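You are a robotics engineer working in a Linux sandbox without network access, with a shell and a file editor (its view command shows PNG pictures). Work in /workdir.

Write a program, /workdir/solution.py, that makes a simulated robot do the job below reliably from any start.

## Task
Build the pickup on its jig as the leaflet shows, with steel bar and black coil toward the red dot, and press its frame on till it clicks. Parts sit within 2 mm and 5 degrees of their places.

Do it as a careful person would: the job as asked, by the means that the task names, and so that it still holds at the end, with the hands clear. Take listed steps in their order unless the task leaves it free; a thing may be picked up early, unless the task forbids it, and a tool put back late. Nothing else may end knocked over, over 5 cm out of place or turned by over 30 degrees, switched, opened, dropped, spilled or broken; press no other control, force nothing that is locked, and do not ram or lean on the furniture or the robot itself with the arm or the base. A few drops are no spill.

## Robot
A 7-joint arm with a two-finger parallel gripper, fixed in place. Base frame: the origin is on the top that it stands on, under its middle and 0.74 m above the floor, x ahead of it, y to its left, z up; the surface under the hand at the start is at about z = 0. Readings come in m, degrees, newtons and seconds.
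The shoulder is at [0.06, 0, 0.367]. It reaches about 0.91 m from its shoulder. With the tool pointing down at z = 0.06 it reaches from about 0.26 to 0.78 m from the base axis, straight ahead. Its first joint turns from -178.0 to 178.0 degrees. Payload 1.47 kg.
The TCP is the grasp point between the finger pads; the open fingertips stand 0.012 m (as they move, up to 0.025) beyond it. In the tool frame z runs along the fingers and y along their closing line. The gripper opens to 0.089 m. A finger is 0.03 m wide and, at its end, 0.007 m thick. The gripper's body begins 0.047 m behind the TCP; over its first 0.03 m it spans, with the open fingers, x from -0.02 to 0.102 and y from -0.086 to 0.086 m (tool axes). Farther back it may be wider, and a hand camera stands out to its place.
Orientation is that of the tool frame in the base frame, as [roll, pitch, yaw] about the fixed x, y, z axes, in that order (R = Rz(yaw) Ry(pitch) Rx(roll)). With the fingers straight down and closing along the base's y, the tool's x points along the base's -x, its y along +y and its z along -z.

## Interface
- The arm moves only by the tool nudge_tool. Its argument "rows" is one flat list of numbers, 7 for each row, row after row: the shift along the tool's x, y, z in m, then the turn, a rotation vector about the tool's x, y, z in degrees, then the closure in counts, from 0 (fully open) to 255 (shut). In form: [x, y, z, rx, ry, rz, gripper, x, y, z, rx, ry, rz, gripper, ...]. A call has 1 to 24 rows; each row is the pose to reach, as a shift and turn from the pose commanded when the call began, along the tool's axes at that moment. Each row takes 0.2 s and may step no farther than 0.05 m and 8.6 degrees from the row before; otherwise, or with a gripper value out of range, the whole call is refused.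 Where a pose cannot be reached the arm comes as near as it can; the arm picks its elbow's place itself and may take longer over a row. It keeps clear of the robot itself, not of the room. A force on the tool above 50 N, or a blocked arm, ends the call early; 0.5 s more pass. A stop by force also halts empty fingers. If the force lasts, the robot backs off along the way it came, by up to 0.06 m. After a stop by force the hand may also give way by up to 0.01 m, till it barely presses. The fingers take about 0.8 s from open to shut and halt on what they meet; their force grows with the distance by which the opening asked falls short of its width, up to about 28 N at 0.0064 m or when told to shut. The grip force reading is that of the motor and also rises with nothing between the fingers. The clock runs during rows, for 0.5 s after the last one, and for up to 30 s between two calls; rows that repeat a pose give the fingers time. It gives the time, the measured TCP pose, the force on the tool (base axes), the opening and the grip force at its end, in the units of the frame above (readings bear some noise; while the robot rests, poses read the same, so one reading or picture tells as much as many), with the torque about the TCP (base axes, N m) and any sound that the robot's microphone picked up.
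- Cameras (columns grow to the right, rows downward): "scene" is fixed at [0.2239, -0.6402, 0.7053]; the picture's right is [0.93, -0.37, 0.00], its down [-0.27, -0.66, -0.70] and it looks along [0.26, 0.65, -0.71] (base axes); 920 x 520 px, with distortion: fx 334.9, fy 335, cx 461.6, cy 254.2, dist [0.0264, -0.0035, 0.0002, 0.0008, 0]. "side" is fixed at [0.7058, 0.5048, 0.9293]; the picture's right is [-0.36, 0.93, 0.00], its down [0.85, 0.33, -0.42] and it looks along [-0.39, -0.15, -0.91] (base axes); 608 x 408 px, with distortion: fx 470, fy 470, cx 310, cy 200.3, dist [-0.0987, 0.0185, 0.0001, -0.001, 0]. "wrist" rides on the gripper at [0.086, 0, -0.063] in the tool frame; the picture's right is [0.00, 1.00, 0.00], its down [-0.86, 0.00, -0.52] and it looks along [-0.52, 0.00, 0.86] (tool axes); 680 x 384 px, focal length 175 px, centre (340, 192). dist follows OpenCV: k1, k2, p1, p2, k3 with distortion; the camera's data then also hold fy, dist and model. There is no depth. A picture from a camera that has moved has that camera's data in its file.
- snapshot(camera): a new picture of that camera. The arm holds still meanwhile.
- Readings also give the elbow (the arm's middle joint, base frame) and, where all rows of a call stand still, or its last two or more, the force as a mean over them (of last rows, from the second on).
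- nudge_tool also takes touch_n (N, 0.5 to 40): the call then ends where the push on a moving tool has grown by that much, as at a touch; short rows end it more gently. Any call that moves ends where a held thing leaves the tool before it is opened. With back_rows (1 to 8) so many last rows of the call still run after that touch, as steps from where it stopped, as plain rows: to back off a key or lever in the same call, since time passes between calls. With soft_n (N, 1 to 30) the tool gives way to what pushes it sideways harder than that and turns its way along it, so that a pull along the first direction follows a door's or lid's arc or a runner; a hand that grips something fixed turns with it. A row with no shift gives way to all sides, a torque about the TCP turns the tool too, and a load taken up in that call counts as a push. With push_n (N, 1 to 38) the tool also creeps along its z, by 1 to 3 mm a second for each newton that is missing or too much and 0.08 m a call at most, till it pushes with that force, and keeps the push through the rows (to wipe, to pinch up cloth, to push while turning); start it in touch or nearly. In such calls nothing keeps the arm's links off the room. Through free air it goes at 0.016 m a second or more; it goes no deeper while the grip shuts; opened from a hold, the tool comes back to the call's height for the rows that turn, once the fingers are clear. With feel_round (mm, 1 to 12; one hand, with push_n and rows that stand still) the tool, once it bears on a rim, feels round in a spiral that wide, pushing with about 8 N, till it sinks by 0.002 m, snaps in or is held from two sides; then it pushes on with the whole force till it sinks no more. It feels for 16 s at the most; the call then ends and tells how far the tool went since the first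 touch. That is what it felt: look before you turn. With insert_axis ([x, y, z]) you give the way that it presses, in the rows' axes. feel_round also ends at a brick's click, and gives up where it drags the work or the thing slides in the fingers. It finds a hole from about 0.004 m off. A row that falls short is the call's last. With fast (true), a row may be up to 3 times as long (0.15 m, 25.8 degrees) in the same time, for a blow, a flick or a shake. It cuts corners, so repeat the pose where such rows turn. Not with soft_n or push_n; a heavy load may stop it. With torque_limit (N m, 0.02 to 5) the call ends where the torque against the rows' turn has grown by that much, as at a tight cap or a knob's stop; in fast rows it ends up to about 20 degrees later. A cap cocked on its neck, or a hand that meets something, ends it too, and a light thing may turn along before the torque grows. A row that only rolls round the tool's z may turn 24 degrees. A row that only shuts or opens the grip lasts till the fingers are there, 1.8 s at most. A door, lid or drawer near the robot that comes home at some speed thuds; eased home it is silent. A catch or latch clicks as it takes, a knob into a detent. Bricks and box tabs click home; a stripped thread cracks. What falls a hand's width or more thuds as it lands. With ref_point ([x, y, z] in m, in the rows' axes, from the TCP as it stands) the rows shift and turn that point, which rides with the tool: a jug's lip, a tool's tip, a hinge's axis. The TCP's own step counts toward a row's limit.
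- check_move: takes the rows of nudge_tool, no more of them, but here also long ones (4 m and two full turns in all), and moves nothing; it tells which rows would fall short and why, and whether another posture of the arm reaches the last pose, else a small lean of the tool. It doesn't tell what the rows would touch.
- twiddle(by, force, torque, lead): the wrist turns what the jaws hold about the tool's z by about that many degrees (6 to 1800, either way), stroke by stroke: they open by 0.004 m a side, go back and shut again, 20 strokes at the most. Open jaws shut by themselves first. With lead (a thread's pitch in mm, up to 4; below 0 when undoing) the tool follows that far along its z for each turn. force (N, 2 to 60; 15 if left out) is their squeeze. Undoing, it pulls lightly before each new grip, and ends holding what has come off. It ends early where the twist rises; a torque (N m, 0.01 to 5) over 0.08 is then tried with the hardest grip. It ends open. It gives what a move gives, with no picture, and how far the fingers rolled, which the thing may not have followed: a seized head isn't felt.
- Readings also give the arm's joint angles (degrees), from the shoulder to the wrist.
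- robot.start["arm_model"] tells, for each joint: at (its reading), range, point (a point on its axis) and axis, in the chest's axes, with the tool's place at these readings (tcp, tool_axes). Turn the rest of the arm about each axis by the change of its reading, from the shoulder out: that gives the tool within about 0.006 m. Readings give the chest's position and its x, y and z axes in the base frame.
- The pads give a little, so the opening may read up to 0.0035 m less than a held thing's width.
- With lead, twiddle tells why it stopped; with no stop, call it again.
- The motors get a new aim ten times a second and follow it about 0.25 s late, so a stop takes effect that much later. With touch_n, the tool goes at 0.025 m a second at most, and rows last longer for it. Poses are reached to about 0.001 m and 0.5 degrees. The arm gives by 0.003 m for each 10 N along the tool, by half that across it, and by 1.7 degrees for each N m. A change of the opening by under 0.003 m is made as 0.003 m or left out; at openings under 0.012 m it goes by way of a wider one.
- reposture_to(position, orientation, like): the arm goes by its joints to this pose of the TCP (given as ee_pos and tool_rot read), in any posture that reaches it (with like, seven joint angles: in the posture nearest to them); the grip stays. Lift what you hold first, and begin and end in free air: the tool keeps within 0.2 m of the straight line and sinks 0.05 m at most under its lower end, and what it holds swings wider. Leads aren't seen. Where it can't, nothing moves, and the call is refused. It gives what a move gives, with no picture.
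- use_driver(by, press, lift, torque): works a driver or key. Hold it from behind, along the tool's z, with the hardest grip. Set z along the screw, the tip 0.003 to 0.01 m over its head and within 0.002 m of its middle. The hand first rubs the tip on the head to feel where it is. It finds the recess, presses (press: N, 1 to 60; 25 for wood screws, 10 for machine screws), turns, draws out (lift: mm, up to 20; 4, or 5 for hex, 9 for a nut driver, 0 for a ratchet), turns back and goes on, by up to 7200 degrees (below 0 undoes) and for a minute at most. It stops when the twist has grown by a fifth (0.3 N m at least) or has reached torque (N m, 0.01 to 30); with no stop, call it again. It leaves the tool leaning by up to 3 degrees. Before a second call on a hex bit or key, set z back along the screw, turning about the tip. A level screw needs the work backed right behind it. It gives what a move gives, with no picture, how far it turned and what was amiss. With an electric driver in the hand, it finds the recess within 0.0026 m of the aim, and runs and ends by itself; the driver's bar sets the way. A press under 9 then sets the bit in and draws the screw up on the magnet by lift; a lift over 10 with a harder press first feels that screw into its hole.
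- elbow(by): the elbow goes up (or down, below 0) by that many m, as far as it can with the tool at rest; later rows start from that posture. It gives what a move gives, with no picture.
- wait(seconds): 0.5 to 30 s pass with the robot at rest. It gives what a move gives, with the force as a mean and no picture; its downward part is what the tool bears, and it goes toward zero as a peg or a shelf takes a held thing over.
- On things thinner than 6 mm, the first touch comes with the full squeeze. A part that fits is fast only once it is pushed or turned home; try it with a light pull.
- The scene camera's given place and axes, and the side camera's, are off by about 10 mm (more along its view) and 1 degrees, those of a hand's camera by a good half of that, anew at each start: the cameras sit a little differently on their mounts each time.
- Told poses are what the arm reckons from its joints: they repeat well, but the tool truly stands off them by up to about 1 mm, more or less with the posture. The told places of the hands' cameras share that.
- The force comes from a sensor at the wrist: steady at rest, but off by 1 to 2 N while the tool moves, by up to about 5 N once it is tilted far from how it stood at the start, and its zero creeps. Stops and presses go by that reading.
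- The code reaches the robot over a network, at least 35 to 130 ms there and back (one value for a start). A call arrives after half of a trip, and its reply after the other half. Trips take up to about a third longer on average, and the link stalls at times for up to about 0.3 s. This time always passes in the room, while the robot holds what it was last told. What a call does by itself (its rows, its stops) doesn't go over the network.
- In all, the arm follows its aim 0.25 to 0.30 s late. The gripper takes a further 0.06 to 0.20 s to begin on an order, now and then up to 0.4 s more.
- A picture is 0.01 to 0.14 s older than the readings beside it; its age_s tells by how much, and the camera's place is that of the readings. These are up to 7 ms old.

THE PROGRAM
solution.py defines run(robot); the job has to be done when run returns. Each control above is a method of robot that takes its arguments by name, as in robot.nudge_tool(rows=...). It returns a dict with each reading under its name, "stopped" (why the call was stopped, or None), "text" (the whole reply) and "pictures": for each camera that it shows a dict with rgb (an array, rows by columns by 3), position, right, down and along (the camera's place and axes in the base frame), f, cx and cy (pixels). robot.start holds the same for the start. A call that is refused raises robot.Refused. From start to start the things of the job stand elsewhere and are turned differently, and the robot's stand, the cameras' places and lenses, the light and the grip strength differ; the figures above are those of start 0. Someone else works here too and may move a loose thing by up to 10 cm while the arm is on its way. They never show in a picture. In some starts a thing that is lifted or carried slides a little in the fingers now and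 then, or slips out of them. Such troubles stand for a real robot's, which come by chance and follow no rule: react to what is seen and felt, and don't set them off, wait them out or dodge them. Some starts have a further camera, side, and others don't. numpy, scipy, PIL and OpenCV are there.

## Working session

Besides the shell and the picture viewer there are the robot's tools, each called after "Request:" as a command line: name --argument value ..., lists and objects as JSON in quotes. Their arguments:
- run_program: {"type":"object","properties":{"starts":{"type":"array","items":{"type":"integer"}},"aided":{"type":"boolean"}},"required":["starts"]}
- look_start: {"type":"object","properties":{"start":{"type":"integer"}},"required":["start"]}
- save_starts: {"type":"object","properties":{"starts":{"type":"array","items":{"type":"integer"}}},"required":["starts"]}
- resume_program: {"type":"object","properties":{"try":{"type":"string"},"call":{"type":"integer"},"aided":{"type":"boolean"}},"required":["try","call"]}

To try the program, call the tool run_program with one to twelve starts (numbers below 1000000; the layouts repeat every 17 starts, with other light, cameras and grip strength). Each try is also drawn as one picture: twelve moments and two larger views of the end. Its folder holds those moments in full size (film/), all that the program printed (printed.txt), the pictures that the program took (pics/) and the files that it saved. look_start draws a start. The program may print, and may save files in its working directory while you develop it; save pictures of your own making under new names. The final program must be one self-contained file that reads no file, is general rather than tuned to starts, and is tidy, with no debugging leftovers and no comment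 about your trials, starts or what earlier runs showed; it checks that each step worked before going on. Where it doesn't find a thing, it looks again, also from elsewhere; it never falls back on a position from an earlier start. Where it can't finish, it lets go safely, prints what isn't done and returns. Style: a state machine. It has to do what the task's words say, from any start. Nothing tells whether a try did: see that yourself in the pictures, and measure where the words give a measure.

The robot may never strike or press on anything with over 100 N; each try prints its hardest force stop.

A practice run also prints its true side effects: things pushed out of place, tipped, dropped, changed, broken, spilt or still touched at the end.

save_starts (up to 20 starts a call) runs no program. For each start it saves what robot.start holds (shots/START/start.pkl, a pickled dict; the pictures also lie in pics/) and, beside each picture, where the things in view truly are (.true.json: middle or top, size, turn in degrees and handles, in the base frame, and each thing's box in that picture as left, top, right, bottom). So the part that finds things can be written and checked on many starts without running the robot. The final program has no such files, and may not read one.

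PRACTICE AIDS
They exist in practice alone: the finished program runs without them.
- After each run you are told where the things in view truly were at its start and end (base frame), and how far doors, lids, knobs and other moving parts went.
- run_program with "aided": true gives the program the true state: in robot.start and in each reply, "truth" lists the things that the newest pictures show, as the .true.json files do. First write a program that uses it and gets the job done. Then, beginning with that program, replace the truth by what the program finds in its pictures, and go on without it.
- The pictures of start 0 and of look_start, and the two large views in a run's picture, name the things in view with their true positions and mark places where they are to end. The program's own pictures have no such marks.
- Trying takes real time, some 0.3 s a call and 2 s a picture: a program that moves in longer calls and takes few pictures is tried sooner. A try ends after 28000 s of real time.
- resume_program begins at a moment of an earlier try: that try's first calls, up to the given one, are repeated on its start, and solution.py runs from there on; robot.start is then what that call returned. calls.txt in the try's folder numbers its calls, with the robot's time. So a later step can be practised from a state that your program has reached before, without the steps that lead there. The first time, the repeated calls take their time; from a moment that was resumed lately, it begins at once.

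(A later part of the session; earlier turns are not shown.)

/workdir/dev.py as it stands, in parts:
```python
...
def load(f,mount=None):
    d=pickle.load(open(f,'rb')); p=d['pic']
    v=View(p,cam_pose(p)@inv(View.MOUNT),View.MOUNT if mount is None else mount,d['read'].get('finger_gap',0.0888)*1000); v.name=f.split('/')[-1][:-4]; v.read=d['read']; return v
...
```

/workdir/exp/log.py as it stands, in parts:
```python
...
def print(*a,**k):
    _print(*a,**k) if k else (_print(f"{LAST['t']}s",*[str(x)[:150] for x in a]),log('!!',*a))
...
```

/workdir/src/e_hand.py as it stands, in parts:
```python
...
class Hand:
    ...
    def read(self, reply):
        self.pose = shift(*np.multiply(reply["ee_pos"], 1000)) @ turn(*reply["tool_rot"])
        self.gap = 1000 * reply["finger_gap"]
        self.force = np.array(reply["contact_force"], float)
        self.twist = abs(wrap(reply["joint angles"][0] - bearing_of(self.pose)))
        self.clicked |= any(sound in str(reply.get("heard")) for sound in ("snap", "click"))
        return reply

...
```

```bash
cd /workdir && ls -t runs | head -40; tail -40 runs/026_start49/log.txt | cut -c1-220; grep -h "stop\|SHORT" runs/02[2-6]*/log.txt | cut -c1-110 | sed 's/\[.*//' | sort | uniq -c | sort -rn | head -20
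```

```text
033_start59
032_start47
031_start47
030_start56
029_start49
028_start49
027_start49
026_start56
026_start59
026_start48
026_start61
026_start54
026_start52
026_start46
026_start47
026_start58
026_start60
026_start50
026_start49
025_start43
024_start35
024_start44
024_start39
024_start42
024_start43
024_start37
024_start40
024_start45
023_start35
023_start39
023_start40
023_start34
022_start35
022_start41
022_start38
022_start36
021_start41
020_start41
019_start41
018_start37
[556.7s c431 v67] take steel bar q [ 32  15  -1 149   1  16 109]
   share [93]
   gap 58.0 [-0.4  0.1  0.3]
[579.8s c452 v68] approach steel bar q [ 31  23  -2 148   5   9 112]
   presence spacer 1.38
   presence magnet 0.95
[588.1s c457 v69] insert steel bar q [-32  18  24 144 -22  20 -78]
   in hand 1.62 [0.  0.1 0.2] [-0.  -0.1  0. ] base [ 0.  -0.7 -0.1]
   insert [ 1.   0.1 -0.6] [-0.8 -0.4  3.1]
[607.2s c474 v70] check steel bar q [-26  18  26 145 -21  21 -72]
   presence steel bar 1.39
   seated? steel bar True [ 0.7 -0.  -0.6 -0.3  0.4  0.1]
[611.8s c480 v72] inspect cream coil q [-30  16  23 147 -19  20 -69]
   examine 0.71 [-175.3   41.4   16.3   -0.8    0.   148.7]
   plan (array([   0., -135.,   -0.,    0.,    0.,    0.]), 18.4, 4.5, array([-15. ,   0. ,  26.7, 180. ,   0. ,   0. ]), 'tilt', 0)
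[630.9s c492 v75] take cream coil q [-23   0  51 173   1   7 127]
   stop stopped in row 1: the arm was blocked (arm near the robot's  [278.8 113.4  82.7] [-0.5 -0.2  0.5]
!! Setback in 'take': stopped in row 1: the arm was blocked (arm near the robot's body); the commanded pose is now the measured one
[634.6s c494 v75] recover cream coil q [-23   0  51 173   1   7 127]
   stop stopped in row 1: the arm was blocked (arm near the robot's  [278.8 113.4  82.7] [-0.5 -0.1  0.5]
!! Setback in 'recover': stopped in row 1: the arm was blocked (arm near the robot's body); the commanded pose is now the measured one
[636.6s c496 v75] recover cream coil q [-23   0  51 173   1   7 127]
   stop stopped in row 1: the arm was blocked (arm near the robot's  [278.8 113.4  82.7] [-0.4 -0.1  0.5]
!! Setback in 'recover': stopped in row 1: the arm was blocked (arm near the robot's body); the commanded pose is now the measured one
[638.6s c498 v75] recover cream coil q [-23   0  51 173   1   7 127]
   stop stopped in row 1: the arm was blocked (arm near the robot's  [278.8 113.4  82.7] [-0.5 -0.1  0.5]
!! Setback in 'recover': stopped in row 1: the arm was blocked (arm near the robot's body); the commanded pose is now the measured one
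[640.6s c500 v75] recover cream coil q [-23   0  51 173   1   7 127]
   stop stopped in row 1: the arm was blocked (arm near the robot's  [278.8 113.4  82.7] [-0.4  0.   0.4]
!! Setback in 'recover': stopped in row 1: the arm was blocked (arm near the robot's body); the commanded pose is now the measured one
[642.6s c502 v75] recover cream coil q [-23   0  51 173   1   7 127]
   stop stopped in row 1: the arm was blocked (arm near the robot's  [278.8 113.4  82.7] [-0.5  0.1  0.5]
!! Setback in 'recover': stopped in row 1: the arm was blocked (arm near the robot's body); the commanded pose is now the measured one
[644.6s c504 v75] recover cream coil q [-23   0  51 173   1   7 127]
   stop stopped in row 1: the arm was blocked (arm near the robot's  [278.8 113.4  82.7] [-0.5  0.   0.4]
!! Setback in 'recover': stopped in row 1: the arm was blocked (arm near the robot's body); the commanded pose is now the measured one
[646.6s c506 v75] finish cream coil q [-23   0  51 173   1   7 127]
!! Not done: the cream coil isn't in its seat; the black coil isn't in its seat; the face plate isn't in its seat; the frame isn't in its seat; the frame hasn't clicked.
   stop stopped in row 1: the arm was blocked (arm near the robot's  [278.8 113.4  82.7] [-0.5  0.   0.4]
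!! Setback in 'finish': stopped in row 1: the arm was blocked (arm near the robot's body); the commanded pose is now the measured one
     66    SHORT 
     47    stop stopped in row 11: the force on the tool changed by as much  
     46    stop stopped in row 12: the force on the tool changed by as much  
     31    stop stopped in row 13: the force on the tool changed by as much  
     21    stop stopped in row 10: the force on the tool changed by as much  
     16    stop stopped in row 19: the force on the tool changed by as much  
     16    stop stopped in row 15: the force on the tool changed by as much  
     13    stop stopped in row 14: the force on the tool changed by as much  
     12    stop stopped in row 7: the force on the tool changed by as much a 
      8    stop stopped in row 1: the arm was blocked (arm near the robot's  
      6 !! Setback in 'recover': stopped in row 1: the arm was blocked (arm near the robot's body); the commanded pose
      6    stop stopped in row 9: the force on the tool changed by as much a 
      6    stop stopped in row 5: the force on the tool changed by as much a 
      5    stop stopped in row 8: the force on the tool changed by as much a 
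      4    stop stopped in row 6: the force on the tool changed by as much a 
      2 !! Setback in 'inspect': stopped in row 3: the arm was blocked (arm near the robot's body); the commanded pose
      2    stop stopped in row 5: the held thing left the tool; the commande 
      2    stop stopped in row 3: the arm was blocked (arm near the robot's  
      1 !! Setback in 'take': stopped in row 5: the held thing left the tool; the commanded pose is now the measured o
      1 !! Setback in 'take': stopped in row 1: the arm was blocked (arm near the robot's body); the commanded pose is
```

```bash
cd /workdir && for d in $(ls -t runs | head -12); do echo "== $d"; head -c 1500 runs/$d/printed.txt; done 2>/dev/null | cut -c1-400 | head -120
```

```text
== 033_start59
126.5 [113.2, -21.8, -145.3, 158.6, -75.4, 12.6, -12.4] [323.3 -69.7  46.2] 42.1 [0.146, -0.125, 0.6231]
127.7 [125.3, -18.8, -156.1, 159.8, -68.5, 8.1, -17.1] [ 0.1 -0.6 -0.5  0.1 -0.  -0.1] [0.1581, -0.1021, 0.6289] 42.1 None ['elbow: [0.1581, -0.1021, 0.6289]']
128.7 [125.2, -18.9, -156.1, 159.7, -68.6, 8.1, -17.0] [ 0.1 -0.5 -0.5  0.1 -0.  -0. ] [0.1581, -0.1021, 0.6289] 42.1 None ['elbow: [0.1581, -0.1021, 0.6289]']
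[ 0.1 -0.5 -0.5  0.1 -0.  -0.1]
[123.8, -15.6, -153.2, 161.9, -59.3, 8.1, -24.6] [ 0.6 -0.2 -9.8  0.1 -0.  -0.1]
== 032_start47
105.2 [4.4, 20.6, -57.0, 155.5, 54.4, 21.3, 56.8] [ 199.5 -285.5   82. ] 88.8 [0.193, -0.0342, 0.6312]
106.6 [-22.9, 11.5, -34.3, 158.4, 28.9, 13.5, 75.2] [-0.2 -0.1  0.2 -0.   0.1 -0.1] [0.142, -0.067, 0.6449] 88.8 None ['elbow: [0.142, -0.067, 0.6449]']
107.5 [-22.9, 11.5, -34.3, 158.4, 29.1, 13.5, 75.0] [-0.1 -0.   0.2  0.   0.  -0. ] [0.142, -0.067, 0.6449] 88.8 None ['elbow: [0.142, -0.067, 0.6449]']
[-0.1  0.1  0.2  0.   0.  -0. ]
[-19.2, 8.8, -39.6, 159.2, 22.5, 14.9, 79.9] [ 0.2  0.4 -9.5  0.   0.  -0. ]
== 031_start47
71.5 [69.0, -55.0, -107.0, 109.2, -59.4, 65.5, -59.1] [ 393.7 -412.7  169.7] 88.8 [0.018, -0.2502, 0.5232]
73.1 [101.3, -26.7, -150.3, 113.1, -18.4, 44.7, -83.5] [ 0.1  0.2 -0.2 -0.  -0.   0. ] [0.1191, -0.164, 0.608] 88.8 None ['elbow: [0.1191, -0.164, 0.608]']
74.3 [115.7, -24.2, -165.9, 113.5, -8.3, 43.2, -90.4] [-0.   0.1  0.  -0.  -0.   0. ] [0.144, -0.1439, 0.6141] 88.8 None ['elbow: [0.144, -0.1439, 0.6141]']
[ 0.1  0.1  0.1 -0.  -0.   0. ]
[115.1, -23.2, -165.2, 113.2, -8.2, 44.6, -90.5] [-0.1  0.3 -9.9 -0.  -0.   0. ]
== 030_start56
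[-90.0, 50.5, 137.1, 129.1, 126.9, -78.9, -120.6] [380.   1. 422.] 88.8
no no no ok [380.   0. 420.] 89.99999999999999 180.0 784.5 [0.7, -30.9, -0.6, 130.1, -0.3, 81.0, -89.7]
== 029_start49
[-23.4, -0.1, 51.0, 173.0, 0.8, 7.3, 127.0] [279. 113.  83.] 27.599999999999998
up9x5 | every row is in reach | stopped in row 1: the arm was blocked (arm near the robot's body); the commanded pose is now the measured one [-23.  -0.  51. 173.   1.   7. 127.] [0. 0. 0.]
up | every row is in reach | stopped in row 1: the arm was blocked (arm near the robot's body); the commanded pose is now the measured one [-23.  -0.  51. 173.   1.   7. 127.] [0. 0. 0.]
up3 | every row is in reach | stopped in row 1: the arm was blocked (arm near the robot's body); the commanded pose is now the measured one [-24.  -0.  51. 173.   1.   7. 127.] [0. 0. 0.]
outup | every row is in reach |  [-22.  -2.  52. 172.   9.   9. 122.] [5. 2. 5.]
out | every row is in reach |  [-25.   0.  52. 170.  -2.  10. 128.] [14.  6.  5.]
outup | every row is in reach |  [-22.  -4.  53. 168.  11.  15. 120.] [27. 13. 19.]
up9x5 | every row is in reach |  [-13. -21.  48. 166.  30.  32. 107.] [27. 14. 67.]
== 028_start49
[-23.4, -0.1, 51.0, 173.0, 0.9, 7.3, 127.0] [279. 113.  83.]
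up | every row is in reach |  [ -7. -10.  42. 173.  25.  16. 111.] [ 0. -0. 21.]
up5 | every row is in reach |  [ -6. -12.  42. 173.  26.  18. 110.] [ 0.  1. 27.]
outup | every row is in reach |  [ -6. -14.  41. 170.  25.  23. 110.] [13.  6. 42.]
outup | every row is in reach |  [ -7. -16.  41. 167.  23.  27. 111.] [27. 14. 57.]
up | every row is in reach |  [ -4. -27.  37. 166.  25.  39. 109.] [27. 14. 97.]
in | every row is in reach |  [ -2. -30.  36. 168.  27.  41. 108.] [14.  7. 97.]
in | every row is in reach |  [  0. -35.  34. 171.  28.  43. 108.] [ 0.  0. 97.]
in | every row is in reach |  [  2. -39.  33. 174.  30.  45. 107.] [-13.  -7.  96.]
out | every row is in reach |  [ -4. -28.  36. 166.  26.  40. 109.] [22. 12. 97.]
up | every row is in reach |  [ -5. -46.  23. 143.  17.  81. 109.] [ 22.  11. 297.]
== 027_start49
[-23.4, -0.1, 51.0, 173.0, 0.9, 7.3, 127.0] [279. 113.  83.]
up {'stopped': None, 'every row is in reach': ''} 'every row is in reach'
up100 {'stopped': None, 'every row is in reach': ''} 'every row is in reach'
down {'stopped': None, 'every row is in reach': ''} 'every row is in reach'
out {'stopped': None, 'every row is in reach': ''} 'every row is in reach'
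outup {'stopped': None, 'every row is in reach': ''} 'every row is in reach'
outup3 {'stopped': None, 'every row is in reach': ''} 'every row is in reach'
632.8 [-23.4, -0.1, 51.0, 173.0, 0.9, 7.3, 127.0] [0.2789, 0.113, 0.0827] force: 0.1
joint angles: [-23.4, -0.1, 51.0, 173.0, 0.9, 7.3, 127.0]
elbow: [0.1061, 0.025, 0.66]
chest position: [-0.0001, 0.0, 0.3671]
chest axes: [[1.0, 0.0, 0.0], [0.0, 1.0, 0.0], [0.0, 0.0, 1.0]]
up 'every row is in reach'
up100 'every row is in reach'
{'at': [-40.59, -10.95, 12.55, 130.61, 2.73, 60.11, 150.34], 'range': [[-175.0, 175.0], [-116.0, 118.0], [-175.0, 175.0], [-3.0, 181.0], [-175.0, 175.0], [-95.0, 178.0], [-175.0, 175.0]], 'point': [[0.06, 0.0, 0.0], [0.06, 0.0, 0.0], [0.0177, 0.0362, 0.2877], [0.0634, 0.0121, 0.2974], [0.3569, -0.1505, 0.1939], [0.3569, -0.1505, 0.1939], [0.4229, -0.188, 0.0969]], 'axis': [[0.0, 0.0, 1.0], [0.6506
702.4s Setback in 'insert': the steel bar doesn't go into its seat
777.3s Setback in 'inspect': it found no way there; nothing moved
841.0s Setback in 'inspect': it found no way there; nothing moved
1321.1s Setback in 'take': the frame has been moved
1467.9s The pickup is built and its frame has clicked.
views 161 real 967 cpu 53
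== 026_start59
345.2s Setback in 'approach': stopped in row 18: the held thing left the tool; the commanded pose is now the measured one
921.2s Setback in 'relay': stopped in row 14: the held thing left the tool; the commanded pose is now the measured one
1235.7s The pickup is built and its frame has clicked.
views 128 real 806 cpu 43
== 026_start48
895.5s Setback in 'press': stopped in row 5: the held thing left the tool; the commanded pose is now the measured one
955.1s The pickup is built and its frame has clicked.
views 103 real 707 cpu 28
== 026_start61
924.9s The pickup is built and its frame has clicked.
views 99 real 723 cpu 28
== 026_start54
189.1s Setback in 'take': the magnet has been moved
1002.0s The pickup is built and its frame has clicked.
views 106 real 700 cpu 35
```

```bash
cd /workdir && grep -h "SHORT" runs/02[2-6]*/log.txt | cut -c1-400 | sed 's/[0-9.]\+/N/g' | sort | uniq -c | sort -rn | head; grep -c SHORT runs/026*/log.txt; python3 - <<'E'
import pickle
s=pickle.load(open('/workdir/shots/0/start.pkl','rb'))
print(s.keys()); print(s['arm_model']); print(s['text'][:1500])
E
```

```text
     54    SHORT ['out of reach, approached as far as the arm can: row N (row N: joint N at its end (N is at the shoulder); short by N m and N degrees)']
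     12    SHORT ['out of reach, approached as far as the arm can: row N (row N: joint N, N at its end (N is at the shoulder); short by N m and N degrees)']
runs/026_start46/log.txt:0
runs/026_start47/log.txt:0
runs/026_start48/log.txt:0
runs/026_start49/log.txt:0
runs/026_start50/log.txt:0
runs/026_start52/log.txt:0
runs/026_start54/log.txt:0
runs/026_start56/log.txt:48
runs/026_start58/log.txt:0
runs/026_start59/log.txt:0
runs/026_start60/log.txt:0
runs/026_start61/log.txt:0
dict_keys(['stopped', 'text', 't', 'ee_pos', 'tool_rot', 'contact_force', 'wrist_torque', 'finger_gap', 'gripper_force', 'joint angles', 'elbow', 'chest position', 'chest axes', 'pictures', 'arm_model'])
{'at': [47.65, -23.2, 6.92, 147.96, 3.32, 55.12, -127.87], 'range': [[-175.0, 175.0], [-116.0, 118.0], [-175.0, 175.0], [-3.0, 181.0], [-175.0, 175.0], [-95.0, 178.0], [-175.0, 175.0]], 'point': [[0.06, 0.0, 0.0], [0.06, 0.0, 0.0], [-0.0177, -0.0853, 0.2693], [0.0099, -0.0456, 0.2899], [0.206, 0.2138, 0.1576], [0.206, 0.2138, 0.1576], [0.2527, 0.2738, 0.0606]], 'axis': [[0.0, 0.0, 1.0], [-0.7391, 0.6736, 0.0], [-0.2653, -0.2911, 0.9192], [-0.8083, 0.5869, -0.0474], [0.5038, 0.6476, -0.5717], [-0.7893, 0.614, 0.0001], [0.0001, 0.0002, -1.0]], 'slides': [False, False, False, False, False, False, False], 'tcp': [0.2527, 0.2739, -0.0892], 'tool_axes': [[-1.0, 0.0002, -0.0001], [0.0002, 1.0, 0.0002], [0.0001, 0.0002, -1.0]]}
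t: 0.0
ee_pos: [0.2526, 0.2739, 0.2777]
tool_rot: [-180.0, 0.0, -180.0]
contact_force: [0.0, 0.0, 0.0]
wrist_torque: [0.0, 0.0, 0.0]
finger_gap: 0.0888
gripper_force: 0.0
joint angles: [47.7, -23.2, 6.9, 148.0, 3.3, 55.1, -127.9]
elbow: [0.01, -0.0459, 0.6571]
chest position: [0.0001, 0.0, 0.3669]
chest axes: [[1.0, 0.0, 0.0], [0.0, 1.0, 0.0], [0.0, 0.0, 1.0]]
```

```bash
cd /workdir && cat dev.py | head -80; cat ev6.py; for s in 46 47 48 50 52 54 56 58 59 60 61; do echo "== $s"; grep -o "q \[.*\]" runs/026_start$s/log.txt | tr -d 'q[]' | awk '{if($4>m4)m4=$4; if(NR==1||$6<m6)m6=$6; a=($3<0?-$3:$3); if(a>m3)m3=a; b=($5<0?-$5:$5); if(b>m5)m5=b} END{print "max j4",m4,"min j6",m6,"max|j3|",m3,"max|j5|",m5}'; done
```

```text
"""dev helpers: load the sources as one namespace, load recorded views"""
import glob,pickle,os,sys
for _f in sorted(glob.glob('/workdir/src/[a-z]_*.py')): exec(compile(open(_f).read(),_f,'exec'))
np.set_printoptions(precision=2,suppress=True,linewidth=170)
NAMES=dict(baseplate='brass baseplate',magnet='bar magnet',frame='nickel pickup frame',plate='walnut face plate',spacer='maple spacer',black='black coil',keeper='steel keeper bar',cream='cream coil')
DS=sorted(glob.glob('/workdir/runs/00[789]_*'),key=lambda d:int(d.split('start')[1])%17)
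def cam_pose(p):
    T=np.eye(4); T[:3,:3]=Rotation.from_matrix(np.array([p['right'],p['down'],p['along']]).T).as_matrix(); T[:3,3]=np.array(p['position'])*1000; return T
def load(f,mount=None):
    d=pickle.load(open(f,'rb')); p=d['pic']
    v=View(p,cam_pose(p)@inv(View.MOUNT),View.MOUNT if mount is None else mount,d['read'].get('finger_gap',0.0888)*1000); v.name=f.split('/')[-1][:-4]; v.read=d['read']; return v
def zoom(v,c,half=50,n=440,pts=(),name=None):
    C=v.camera; a=np.array(c)-C[:3,3]; d=norm(a); a/=d
    r=unit(C[:3,0]-a*(a@C[:3,0])); dn=np.cross(a,r)
    U,V=np.meshgrid(np.linspace(-half,half,n),np.linspace(-half,half,n))
    im=sample(v.rgb,v.project(C[:3,3]+a*d+U[...,None]*r+V[...,None]*dn),cv2.INTER_CUBIC)[...,::-1].copy()
    for P,col in zip(pts,[(255,0,255),(255,255,0),(0,255,0),(0,0,255)]*4):
        Q=P-C[:3,3]; q=(np.c_[Q@r,Q@dn]/(Q@a)[:,None]*d+half)/(2*half)*(n-1)
        for x in q:
            if abs(x).max()<5000: cv2.circle(im,(int(x[0]*16),int(x[1]*16)),14,col,-1,cv2.LINE_AA,4)
    cv2.putText(im,name or getattr(v,'name',''),(5,15),0,0.5,(0,255,255),1)
    return im
def vis(v,b,others=()): return apply(v.pose_of(b),v.visible_edges(b,[b,*others])[:,0])
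def sheet(ims,cols,name='/workdir/v/a.png'):
    ims=list(ims)
    while len(ims)%cols: ims.append(ims[0]*0)
    cv2.imwrite(name,np.vstack([np.hstack(ims[i:i+cols]) for i in range(0,len(ims),cols)]))
def ortho(v,T,z,x0,x1,y0,y1,S=10):
    X,Y=np.meshgrid(np.arange(x0,x1,1/S),np.arange(y1,y0,-1/S))
    return sample(v.rgb,v.project(apply(T,np.stack([X,Y,0*X+z],-1))),cv2.INTER_CUBIC)[...,::-1].copy()
def eul(T): return Rotation.from_matrix(T[:3,:3]).as_euler('xyz',degrees=True)
def p6(T): return np.r_[T[:3,3],eul(T)]
def parfit(fn,par,cases,free=None,reaches=(3,2,1.5,1.2,1.2,1.2)):
    """cases: (body,views,others). alternates pose fit and parameter fit"""
    par=dict(par); free=free or list(par)
    for reach in reaches:
        sh=fn(**par); H=np.eye(len(free))/4; g=np.zeros(len(free)); D=[]
        for k in free:
            e=fn(**{**par,k:par[k]+1e-4}).edges
            if len(e)!=len(sh.edges): e=2*sh.edges-fn(**{**par,k:par[k]-1e-4}).edges
            D.append((e[:,0]-sh.edges[:,0])/1e-4)
        tagged=Shape(sh.size,sh.edges,sh.boxes); res=[]
        for b,V,others in cases:
            b.shape=sh
            if any(b.slack): adjust([b,*others],V,reaches=(reach,reach))
            for v in V:
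                pose=v.pose_of(b); E=sh.edges
                sight=unit(apply(inv(pose),v.camera[:3,3])-E[:,0])
                P=apply(pose,E[:,0]); ok=((E[:,2:]@sight[...,None]).max((1,2))>0.12)&v.shows(P,[b,*others])
                if not ok.any(): continue
                P=P[ok]; n,off,c=v.find_edges(P,E[ok,1]@pose[:3,:3].T,reach)
                Jm=np.array([((v.project(P+1e-3*d[ok]@pose[:3,:3].T)-v.project(P))*n).sum(1)/1e-3 for d in D]).T
                w=np.clip((c-3)/14,0,1)/(1+(4*off/reach)**2)/.16
                H+=Jm.T@(Jm*w[:,None]); g+=Jm.T@(w*off); res.append(off[c>8])
        for k,x in zip(free,np.linalg.solve(H,g)): par[k]+=x
    print({k:round(float(par[k]),2) for k in free},'mad',np.median(np.abs(np.concatenate(res))).round(3))
    return par
def loadd(f):
    d=pickle.load(open(f,'rb')); v=View(dict(rgb=d['rgb'],f=d['f'],cx=d['c'][0],cy=d['c'][1]),d['told'],d['mount'],d['gap']); v.tool=d['tool']; v.name=f.split('/')[-1][:-4]
    v.bodies=[Body(Shape(s,e,Boxes(**b)),p,held=h) for e,b,s,p,h in d['bodies']]; return v
def show(files,half=60,n=440,cols=4):
    ims=[]
    for f in files:
        v=loadd(f); c=apply(v.pose_of(v.bodies[0]),(0,0,3))
        ims.append(zoom(v,c,half,n,[vis(v,b,v.bodies) for b in v.bodies]))
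    sheet(ims,cols)
cal=pickle.load(open('/workdir/cal.pkl','rb'))
PN=dict(baseplate=BASEPLATE,magnet=MAGNET,frame=FRAME,plate=FACE_PLATE,spacer=SPACER,black=BLACK_COIL,keeper=KEEPER,cream=CREAM_COIL)
def truth_of(V):
    T={}
    for v in V:
        for t in v.read.get('truth',[]): T[t['name']]=t
    return T
def leaf_of(d):
    T=pickle.load(open(d+'/truth.pkl','rb')); T=T['T'] if isinstance(T,dict) else T[0]
    return T.get('leaflet')
def rec(run):
    """views of a logged run; each has .rec and .bench"""
    d=run if os.path.isdir(str(run)) else glob.glob(f'/workdir/runs/{run}*')[0]
    out=[]
from ev1 import *
GT=pickle.load(open('gt.pkl','rb'))
def job(i):
    b,V,T=setup(DS[i],(0,)); b.loose={PN[n]:Body(PN[n].shape,GT[i][n][0]) for n in PN}; out=[]; t0=time.time()
    for p in STEPS:
        s=''
        for k in range(4):
            tr=plan_transfer(b,p)
            if tr is None: s+='BLOCKED'+str(p6(inv(b.frame)@b.loose[p].pose).round().astype(int).tolist()); break
            if tr.spot is None: s+='s'; break
            r=roll_of(b.loose[p].pose); P=tr.spot; nr=roll_of(P); q=p6(tr.grip.tool@turn(x=180))
            s+=('m' if r==nr else 'r')+f'({"x" if tr.grip.width>55 else "y"}{tr.grip.play:.0f},{tilt_of(tr.grip.tool@turn(x=180)) if r==0 else 0:.0f})'
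            b.loose[p].pose=shift(*P[:2,3])@turn(z=heading_of(P))@inv(footing(p,nr)[0])
        out.append(p.name[:3]+':'+s); del b.loose[p]; b.built.append(p)
    return f'{i} {time.time()-t0:.0f}s '+' '.join(o for o in out if not o.endswith(':s'))
if __name__=='__main__':
    with Pool(2) as P: print('\n'.join(P.map(job,range(17))))
== 46
max j4 173 min j6 9 max|j3| 126 max|j5| 95
== 47
max j4 171 min j6 11 max|j3| 107 max|j5| 167
== 48
max j4 151 min j6 -1 max|j3| 131 max|j5| 124
== 50
max j4 154 min j6 2 max|j3| 61 max|j5| 78
== 52
max j4 173 min j6 -6 max|j3| 78 max|j5| 73
== 54
max j4 164 min j6 4 max|j3| 122 max|j5| 58
== 56
max j4 173 min j6 -94 max|j3| 137 max|j5| 127
== 58
max j4 158 min j6 5 max|j3| 130 max|j5| 56
== 59
max j4 169 min j6 -64 max|j3| 145 max|j5| 75
== 60
max j4 171 min j6 -1 max|j3| 146 max|j5| 65
== 61
max j4 152 min j6 1 max|j3| 40 max|j5| 51
```

```bash
cd /workdir && grep -B3 -A2 "stop.*blocked" runs/026_start60/log.txt runs/024_start43/log.txt runs/025_start43/log.txt | cut -c1-260 | head -50; grep -m6 -B2 "SHORT" runs/026_start56/log.txt | cut -c1-260; grep "SHORT" runs/026_start56/log.txt | grep -o "joint [0-9, ]* at" | sort | uniq -c; grep -l SHORT runs/02*/log.txt; sed -n 80,120p dev.py
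```

```text
runs/026_start60/log.txt-   presence spacer 1.3
runs/026_start60/log.txt-   seated? spacer True [-0.6 -0.3 -0.9 -1.6 -0.1 -0.1]
runs/026_start60/log.txt-[373.9s c276 v43] inspect steel bar q [ -8   8  23 160 -11  14 -74]
runs/026_start60/log.txt:   stop stopped in row 3: the arm was blocked (arm near the robot's  [248.2 208.5 104.7] [ 0.2 -0.3  0.4]
runs/026_start60/log.txt:!! Setback in 'inspect': stopped in row 3: the arm was blocked (arm near the robot's body); the commanded pose is now the measured one
runs/026_start60/log.txt-[384.3s c282 v44] recover steel bar q [-25  -8  80 166  28  17  82]
runs/026_start60/log.txt-[386.6s c284 v44] survey steel bar q [-10 -19  67 165  39  28  74]
--
runs/024_start43/log.txt-   presence spacer 1.21
runs/024_start43/log.txt-   seated? spacer True [ 0.5 -0.2 -0.9  0.1 -0.2  0.4]
runs/024_start43/log.txt-[396.2s c286 v43] inspect steel bar q [ -9   8  24 160 -13  13 -73]
runs/024_start43/log.txt:   stop stopped in row 3: the arm was blocked (arm near the robot's  [249.1 209.2 105. ] [-0.3 -0.1 -0.1]
runs/024_start43/log.txt:!! Setback in 'inspect': stopped in row 3: the arm was blocked (arm near the robot's body); the commanded pose is now the measured one
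runs/024_start43/log.txt-[406.7s c292 v44] recover steel bar q [-27  -9  82 166  30  18  82]
runs/024_start43/log.txt-[409.1s c294 v44] survey steel bar q [-11 -19  68 165  39  28  75]
   stop stopped in row 11: the force on the tool changed by as much  [ 290.5 -362.2   26.3] [ 0.3 -0.9  0.9]
[532.4s c373 v50] inspect steel bar q [-38  43   4 146  50 -48   8]
   SHORT ['out of reach, approached as far as the arm can: row 5 (row 5: joint 7 at its end (1 is at the shoulder); short by 0.002 m and 10.0 degrees)']
--
   gap 58.1 [-0.1  0.   0.8]
[575.5s c405 v54] approach steel bar q [-103   78   70  107   96  -68  -89]
   SHORT ['out of reach, approached as far as the arm can: row 17 (row 17: joint 7 at its end (1 is at the shoulder); short by 0.011 m and 8.0 degrees)']
--
   presence magnet 1.19
[581.8s c409 v55] insert steel bar q [-104   75   80  138   93  -72 -176]
   SHORT ['out of reach, approached as far as the arm can: row 3 (row 3: joint 7 at its end (1 is at the shoulder); short by 0.005 m and 2.0 degrees)']
   in hand 1.55 [-0.5  0.2  0.4] [-2.2 -0.2  0. ] base [ 0.6 -0.4 -0.1]
   SHORT ['out of reach, approached as far as the arm can: row 1 (row 1: joint 7 at its end (1 is at the shoulder); short by 0.007 m and 2.0 degrees)']
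   SHORT ['out of reach, approached as far as the arm can: row 2 (row 2: joint 7 at its end (1 is at the shoulder); short by 0.008 m and 3.0 degrees)']
   SHORT ['out of reach, approached as far as the arm can: row 1 (row 1: joint 7 at its end (1 is at the shoulder); short by 0.007 m and 3.0 degrees)']
     12 joint 6, 7 at
     36 joint 7 at
runs/020_start41/log.txt
runs/023_start34/log.txt
runs/024_start44/log.txt
runs/026_start56/log.txt
    out=[]
    for n,r in enumerate(pickle.load(open(d+'/rec.pkl','rb'))):
        v=View(dict(rgb=cv2.imdecode(r['png'],1),f=r['f'],cx=r['c'][0],cy=r['c'][1]),r['told'],r['mount'],r['gap']); v.rec=r; v.name=f"{n} {r['state']}"; v.bench=None
        if r['bench']:
            q=r['bench']; b=Bench(q['frame']); b.leaflet=q['leaflet']; b.base=q['base']; b.wood=q['wood']; b.built=[STEPS[i] for i in q['built']]; b.loose={STEPS[i]:Body(STEPS[i].shape,P) for i,P in q['loose'].items()}; v.bench=b
        out.append(v)
    return out
def logged(first=23,last=999): return [f[:-8] for f in sorted(glob.glob('/workdir/runs/*/rec.pkl')) if first<=int(f.split('/')[-2][:3])<=last]grep: runs/025_start43/log.txt: No such file or directory
```

```bash
cd /workdir && python3 - <<'E'
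import glob,re,collections
D=collections.defaultdict(list)
for f in sorted(glob.glob('runs/026*/log.txt')):
    st=None; L=open(f).read().split('\n')
    for i,l in enumerate(L):
        m=re.match(r'\[.*?\] (\w+)',l)
        if m: st=m.group(1)
        m=re.match(r'\s+presence (.*) (-?[\d.]+)$',l)
        if m:
            nxt=L[i+1]
            D[(st,m.group(1),'T' if 'seated? ' in nxt and 'True' in nxt else '-')].append((float(m.group(2)),f[14:16]))
for k in sorted(D): print(k,[v for v,_ in sorted(D[k])][:14])
E
```

```text
('approach', 'baseplate', '-') [0.87, 0.89, 0.91, 0.92, 0.93, 0.96, 0.99, 0.99, 0.99, 1.01, 1.03, 1.1]
('approach', 'black coil', '-') [1.68, 1.76, 1.83, 1.86, 1.89, 1.94, 2.03, 2.06, 2.09, 2.14, 2.15]
('approach', 'cream coil', '-') [1.35, 1.37, 1.45, 1.46, 1.47, 1.48, 1.51, 1.54, 1.56, 1.57, 1.57, 1.58, 1.63, 1.63]
('approach', 'face plate', '-') [0.84, 0.84, 0.84, 0.87, 0.87, 0.87, 0.87, 0.87, 0.87, 0.9, 0.9]
('approach', 'magnet', '-') [0.85, 0.85, 0.85, 0.85, 0.85, 0.85, 0.85, 0.85, 0.85, 0.85, 0.85, 0.85, 0.85, 0.85]
('approach', 'spacer', '-') [1.16, 1.17, 1.26, 1.28, 1.28, 1.29, 1.29, 1.31, 1.33, 1.33, 1.38, 1.38, 1.41, 1.44]
('approach', 'steel bar', '-') [0.55, 0.58, 0.75, 0.76, 0.79, 0.85, 0.86, 0.95, 1.06, 1.1, 1.14, 1.16, 1.2, 1.32]
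('check', 'baseplate', 'T') [0.88, 0.9, 0.9, 0.98, 1.0, 1.0, 1.01, 1.03, 1.04, 1.05, 1.06, 1.14]
('check', 'black coil', 'T') [1.58, 1.64, 1.65, 1.66, 1.89, 1.9, 1.99, 2.01, 2.01, 2.03, 2.11]
('check', 'cream coil', 'T') [1.05, 1.13, 1.33, 1.36, 1.37, 1.39, 1.42, 1.44, 1.64, 1.71, 1.73]
('check', 'face plate', 'T') [1.37, 1.4, 1.43, 1.43, 1.44, 1.46, 1.46, 1.53, 1.57, 1.64, 1.64]
('check', 'frame', 'T') [1.25, 1.31, 1.31, 1.32, 1.33, 1.34, 1.34, 1.37, 1.38, 1.41, 1.41]
('check', 'magnet', '-') [1.28]
('check', 'magnet', 'T') [1.31, 1.32, 1.34, 1.35, 1.37, 1.39, 1.39, 1.4, 1.42, 1.44, 1.45]
('check', 'spacer', 'T') [1.09, 1.17, 1.22, 1.3, 1.31, 1.32, 1.32, 1.34, 1.36, 1.36, 1.43, 1.45]
('check', 'steel bar', 'T') [1.1, 1.22, 1.25, 1.27, 1.31, 1.31, 1.33, 1.39, 1.39, 1.4, 1.41, 1.46]
('inspect', 'magnet', 'T') [1.31]
('inspect', 'steel bar', '-') [-0.16]
('survey', 'baseplate', '-') [-1.0, -1.0, -1.0, -0.99, -0.98, -0.98, -0.97, -0.95, -0.94, -0.93, -0.9, -0.89, 0.81]
('survey', 'black coil', '-') [-0.44]
('survey', 'cream coil', '-') [-0.66, -0.66, 1.69]
('survey', 'face plate', '-') [1.06]
('survey', 'frame', '-') [-0.58, 1.33]
('survey', 'magnet', '-') [0.0, 0.95, 1.08, 1.09, 1.21, 1.22, 1.38]
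('survey', 'spacer', '-') [-0.2, -0.09, 1.25, 1.26, 1.26, 1.28]
('survey', 'steel bar', '-') [-0.02, -0.02, 0.11, 0.43, 0.84]
('survey', 'steel bar', 'T') [0.45]
```

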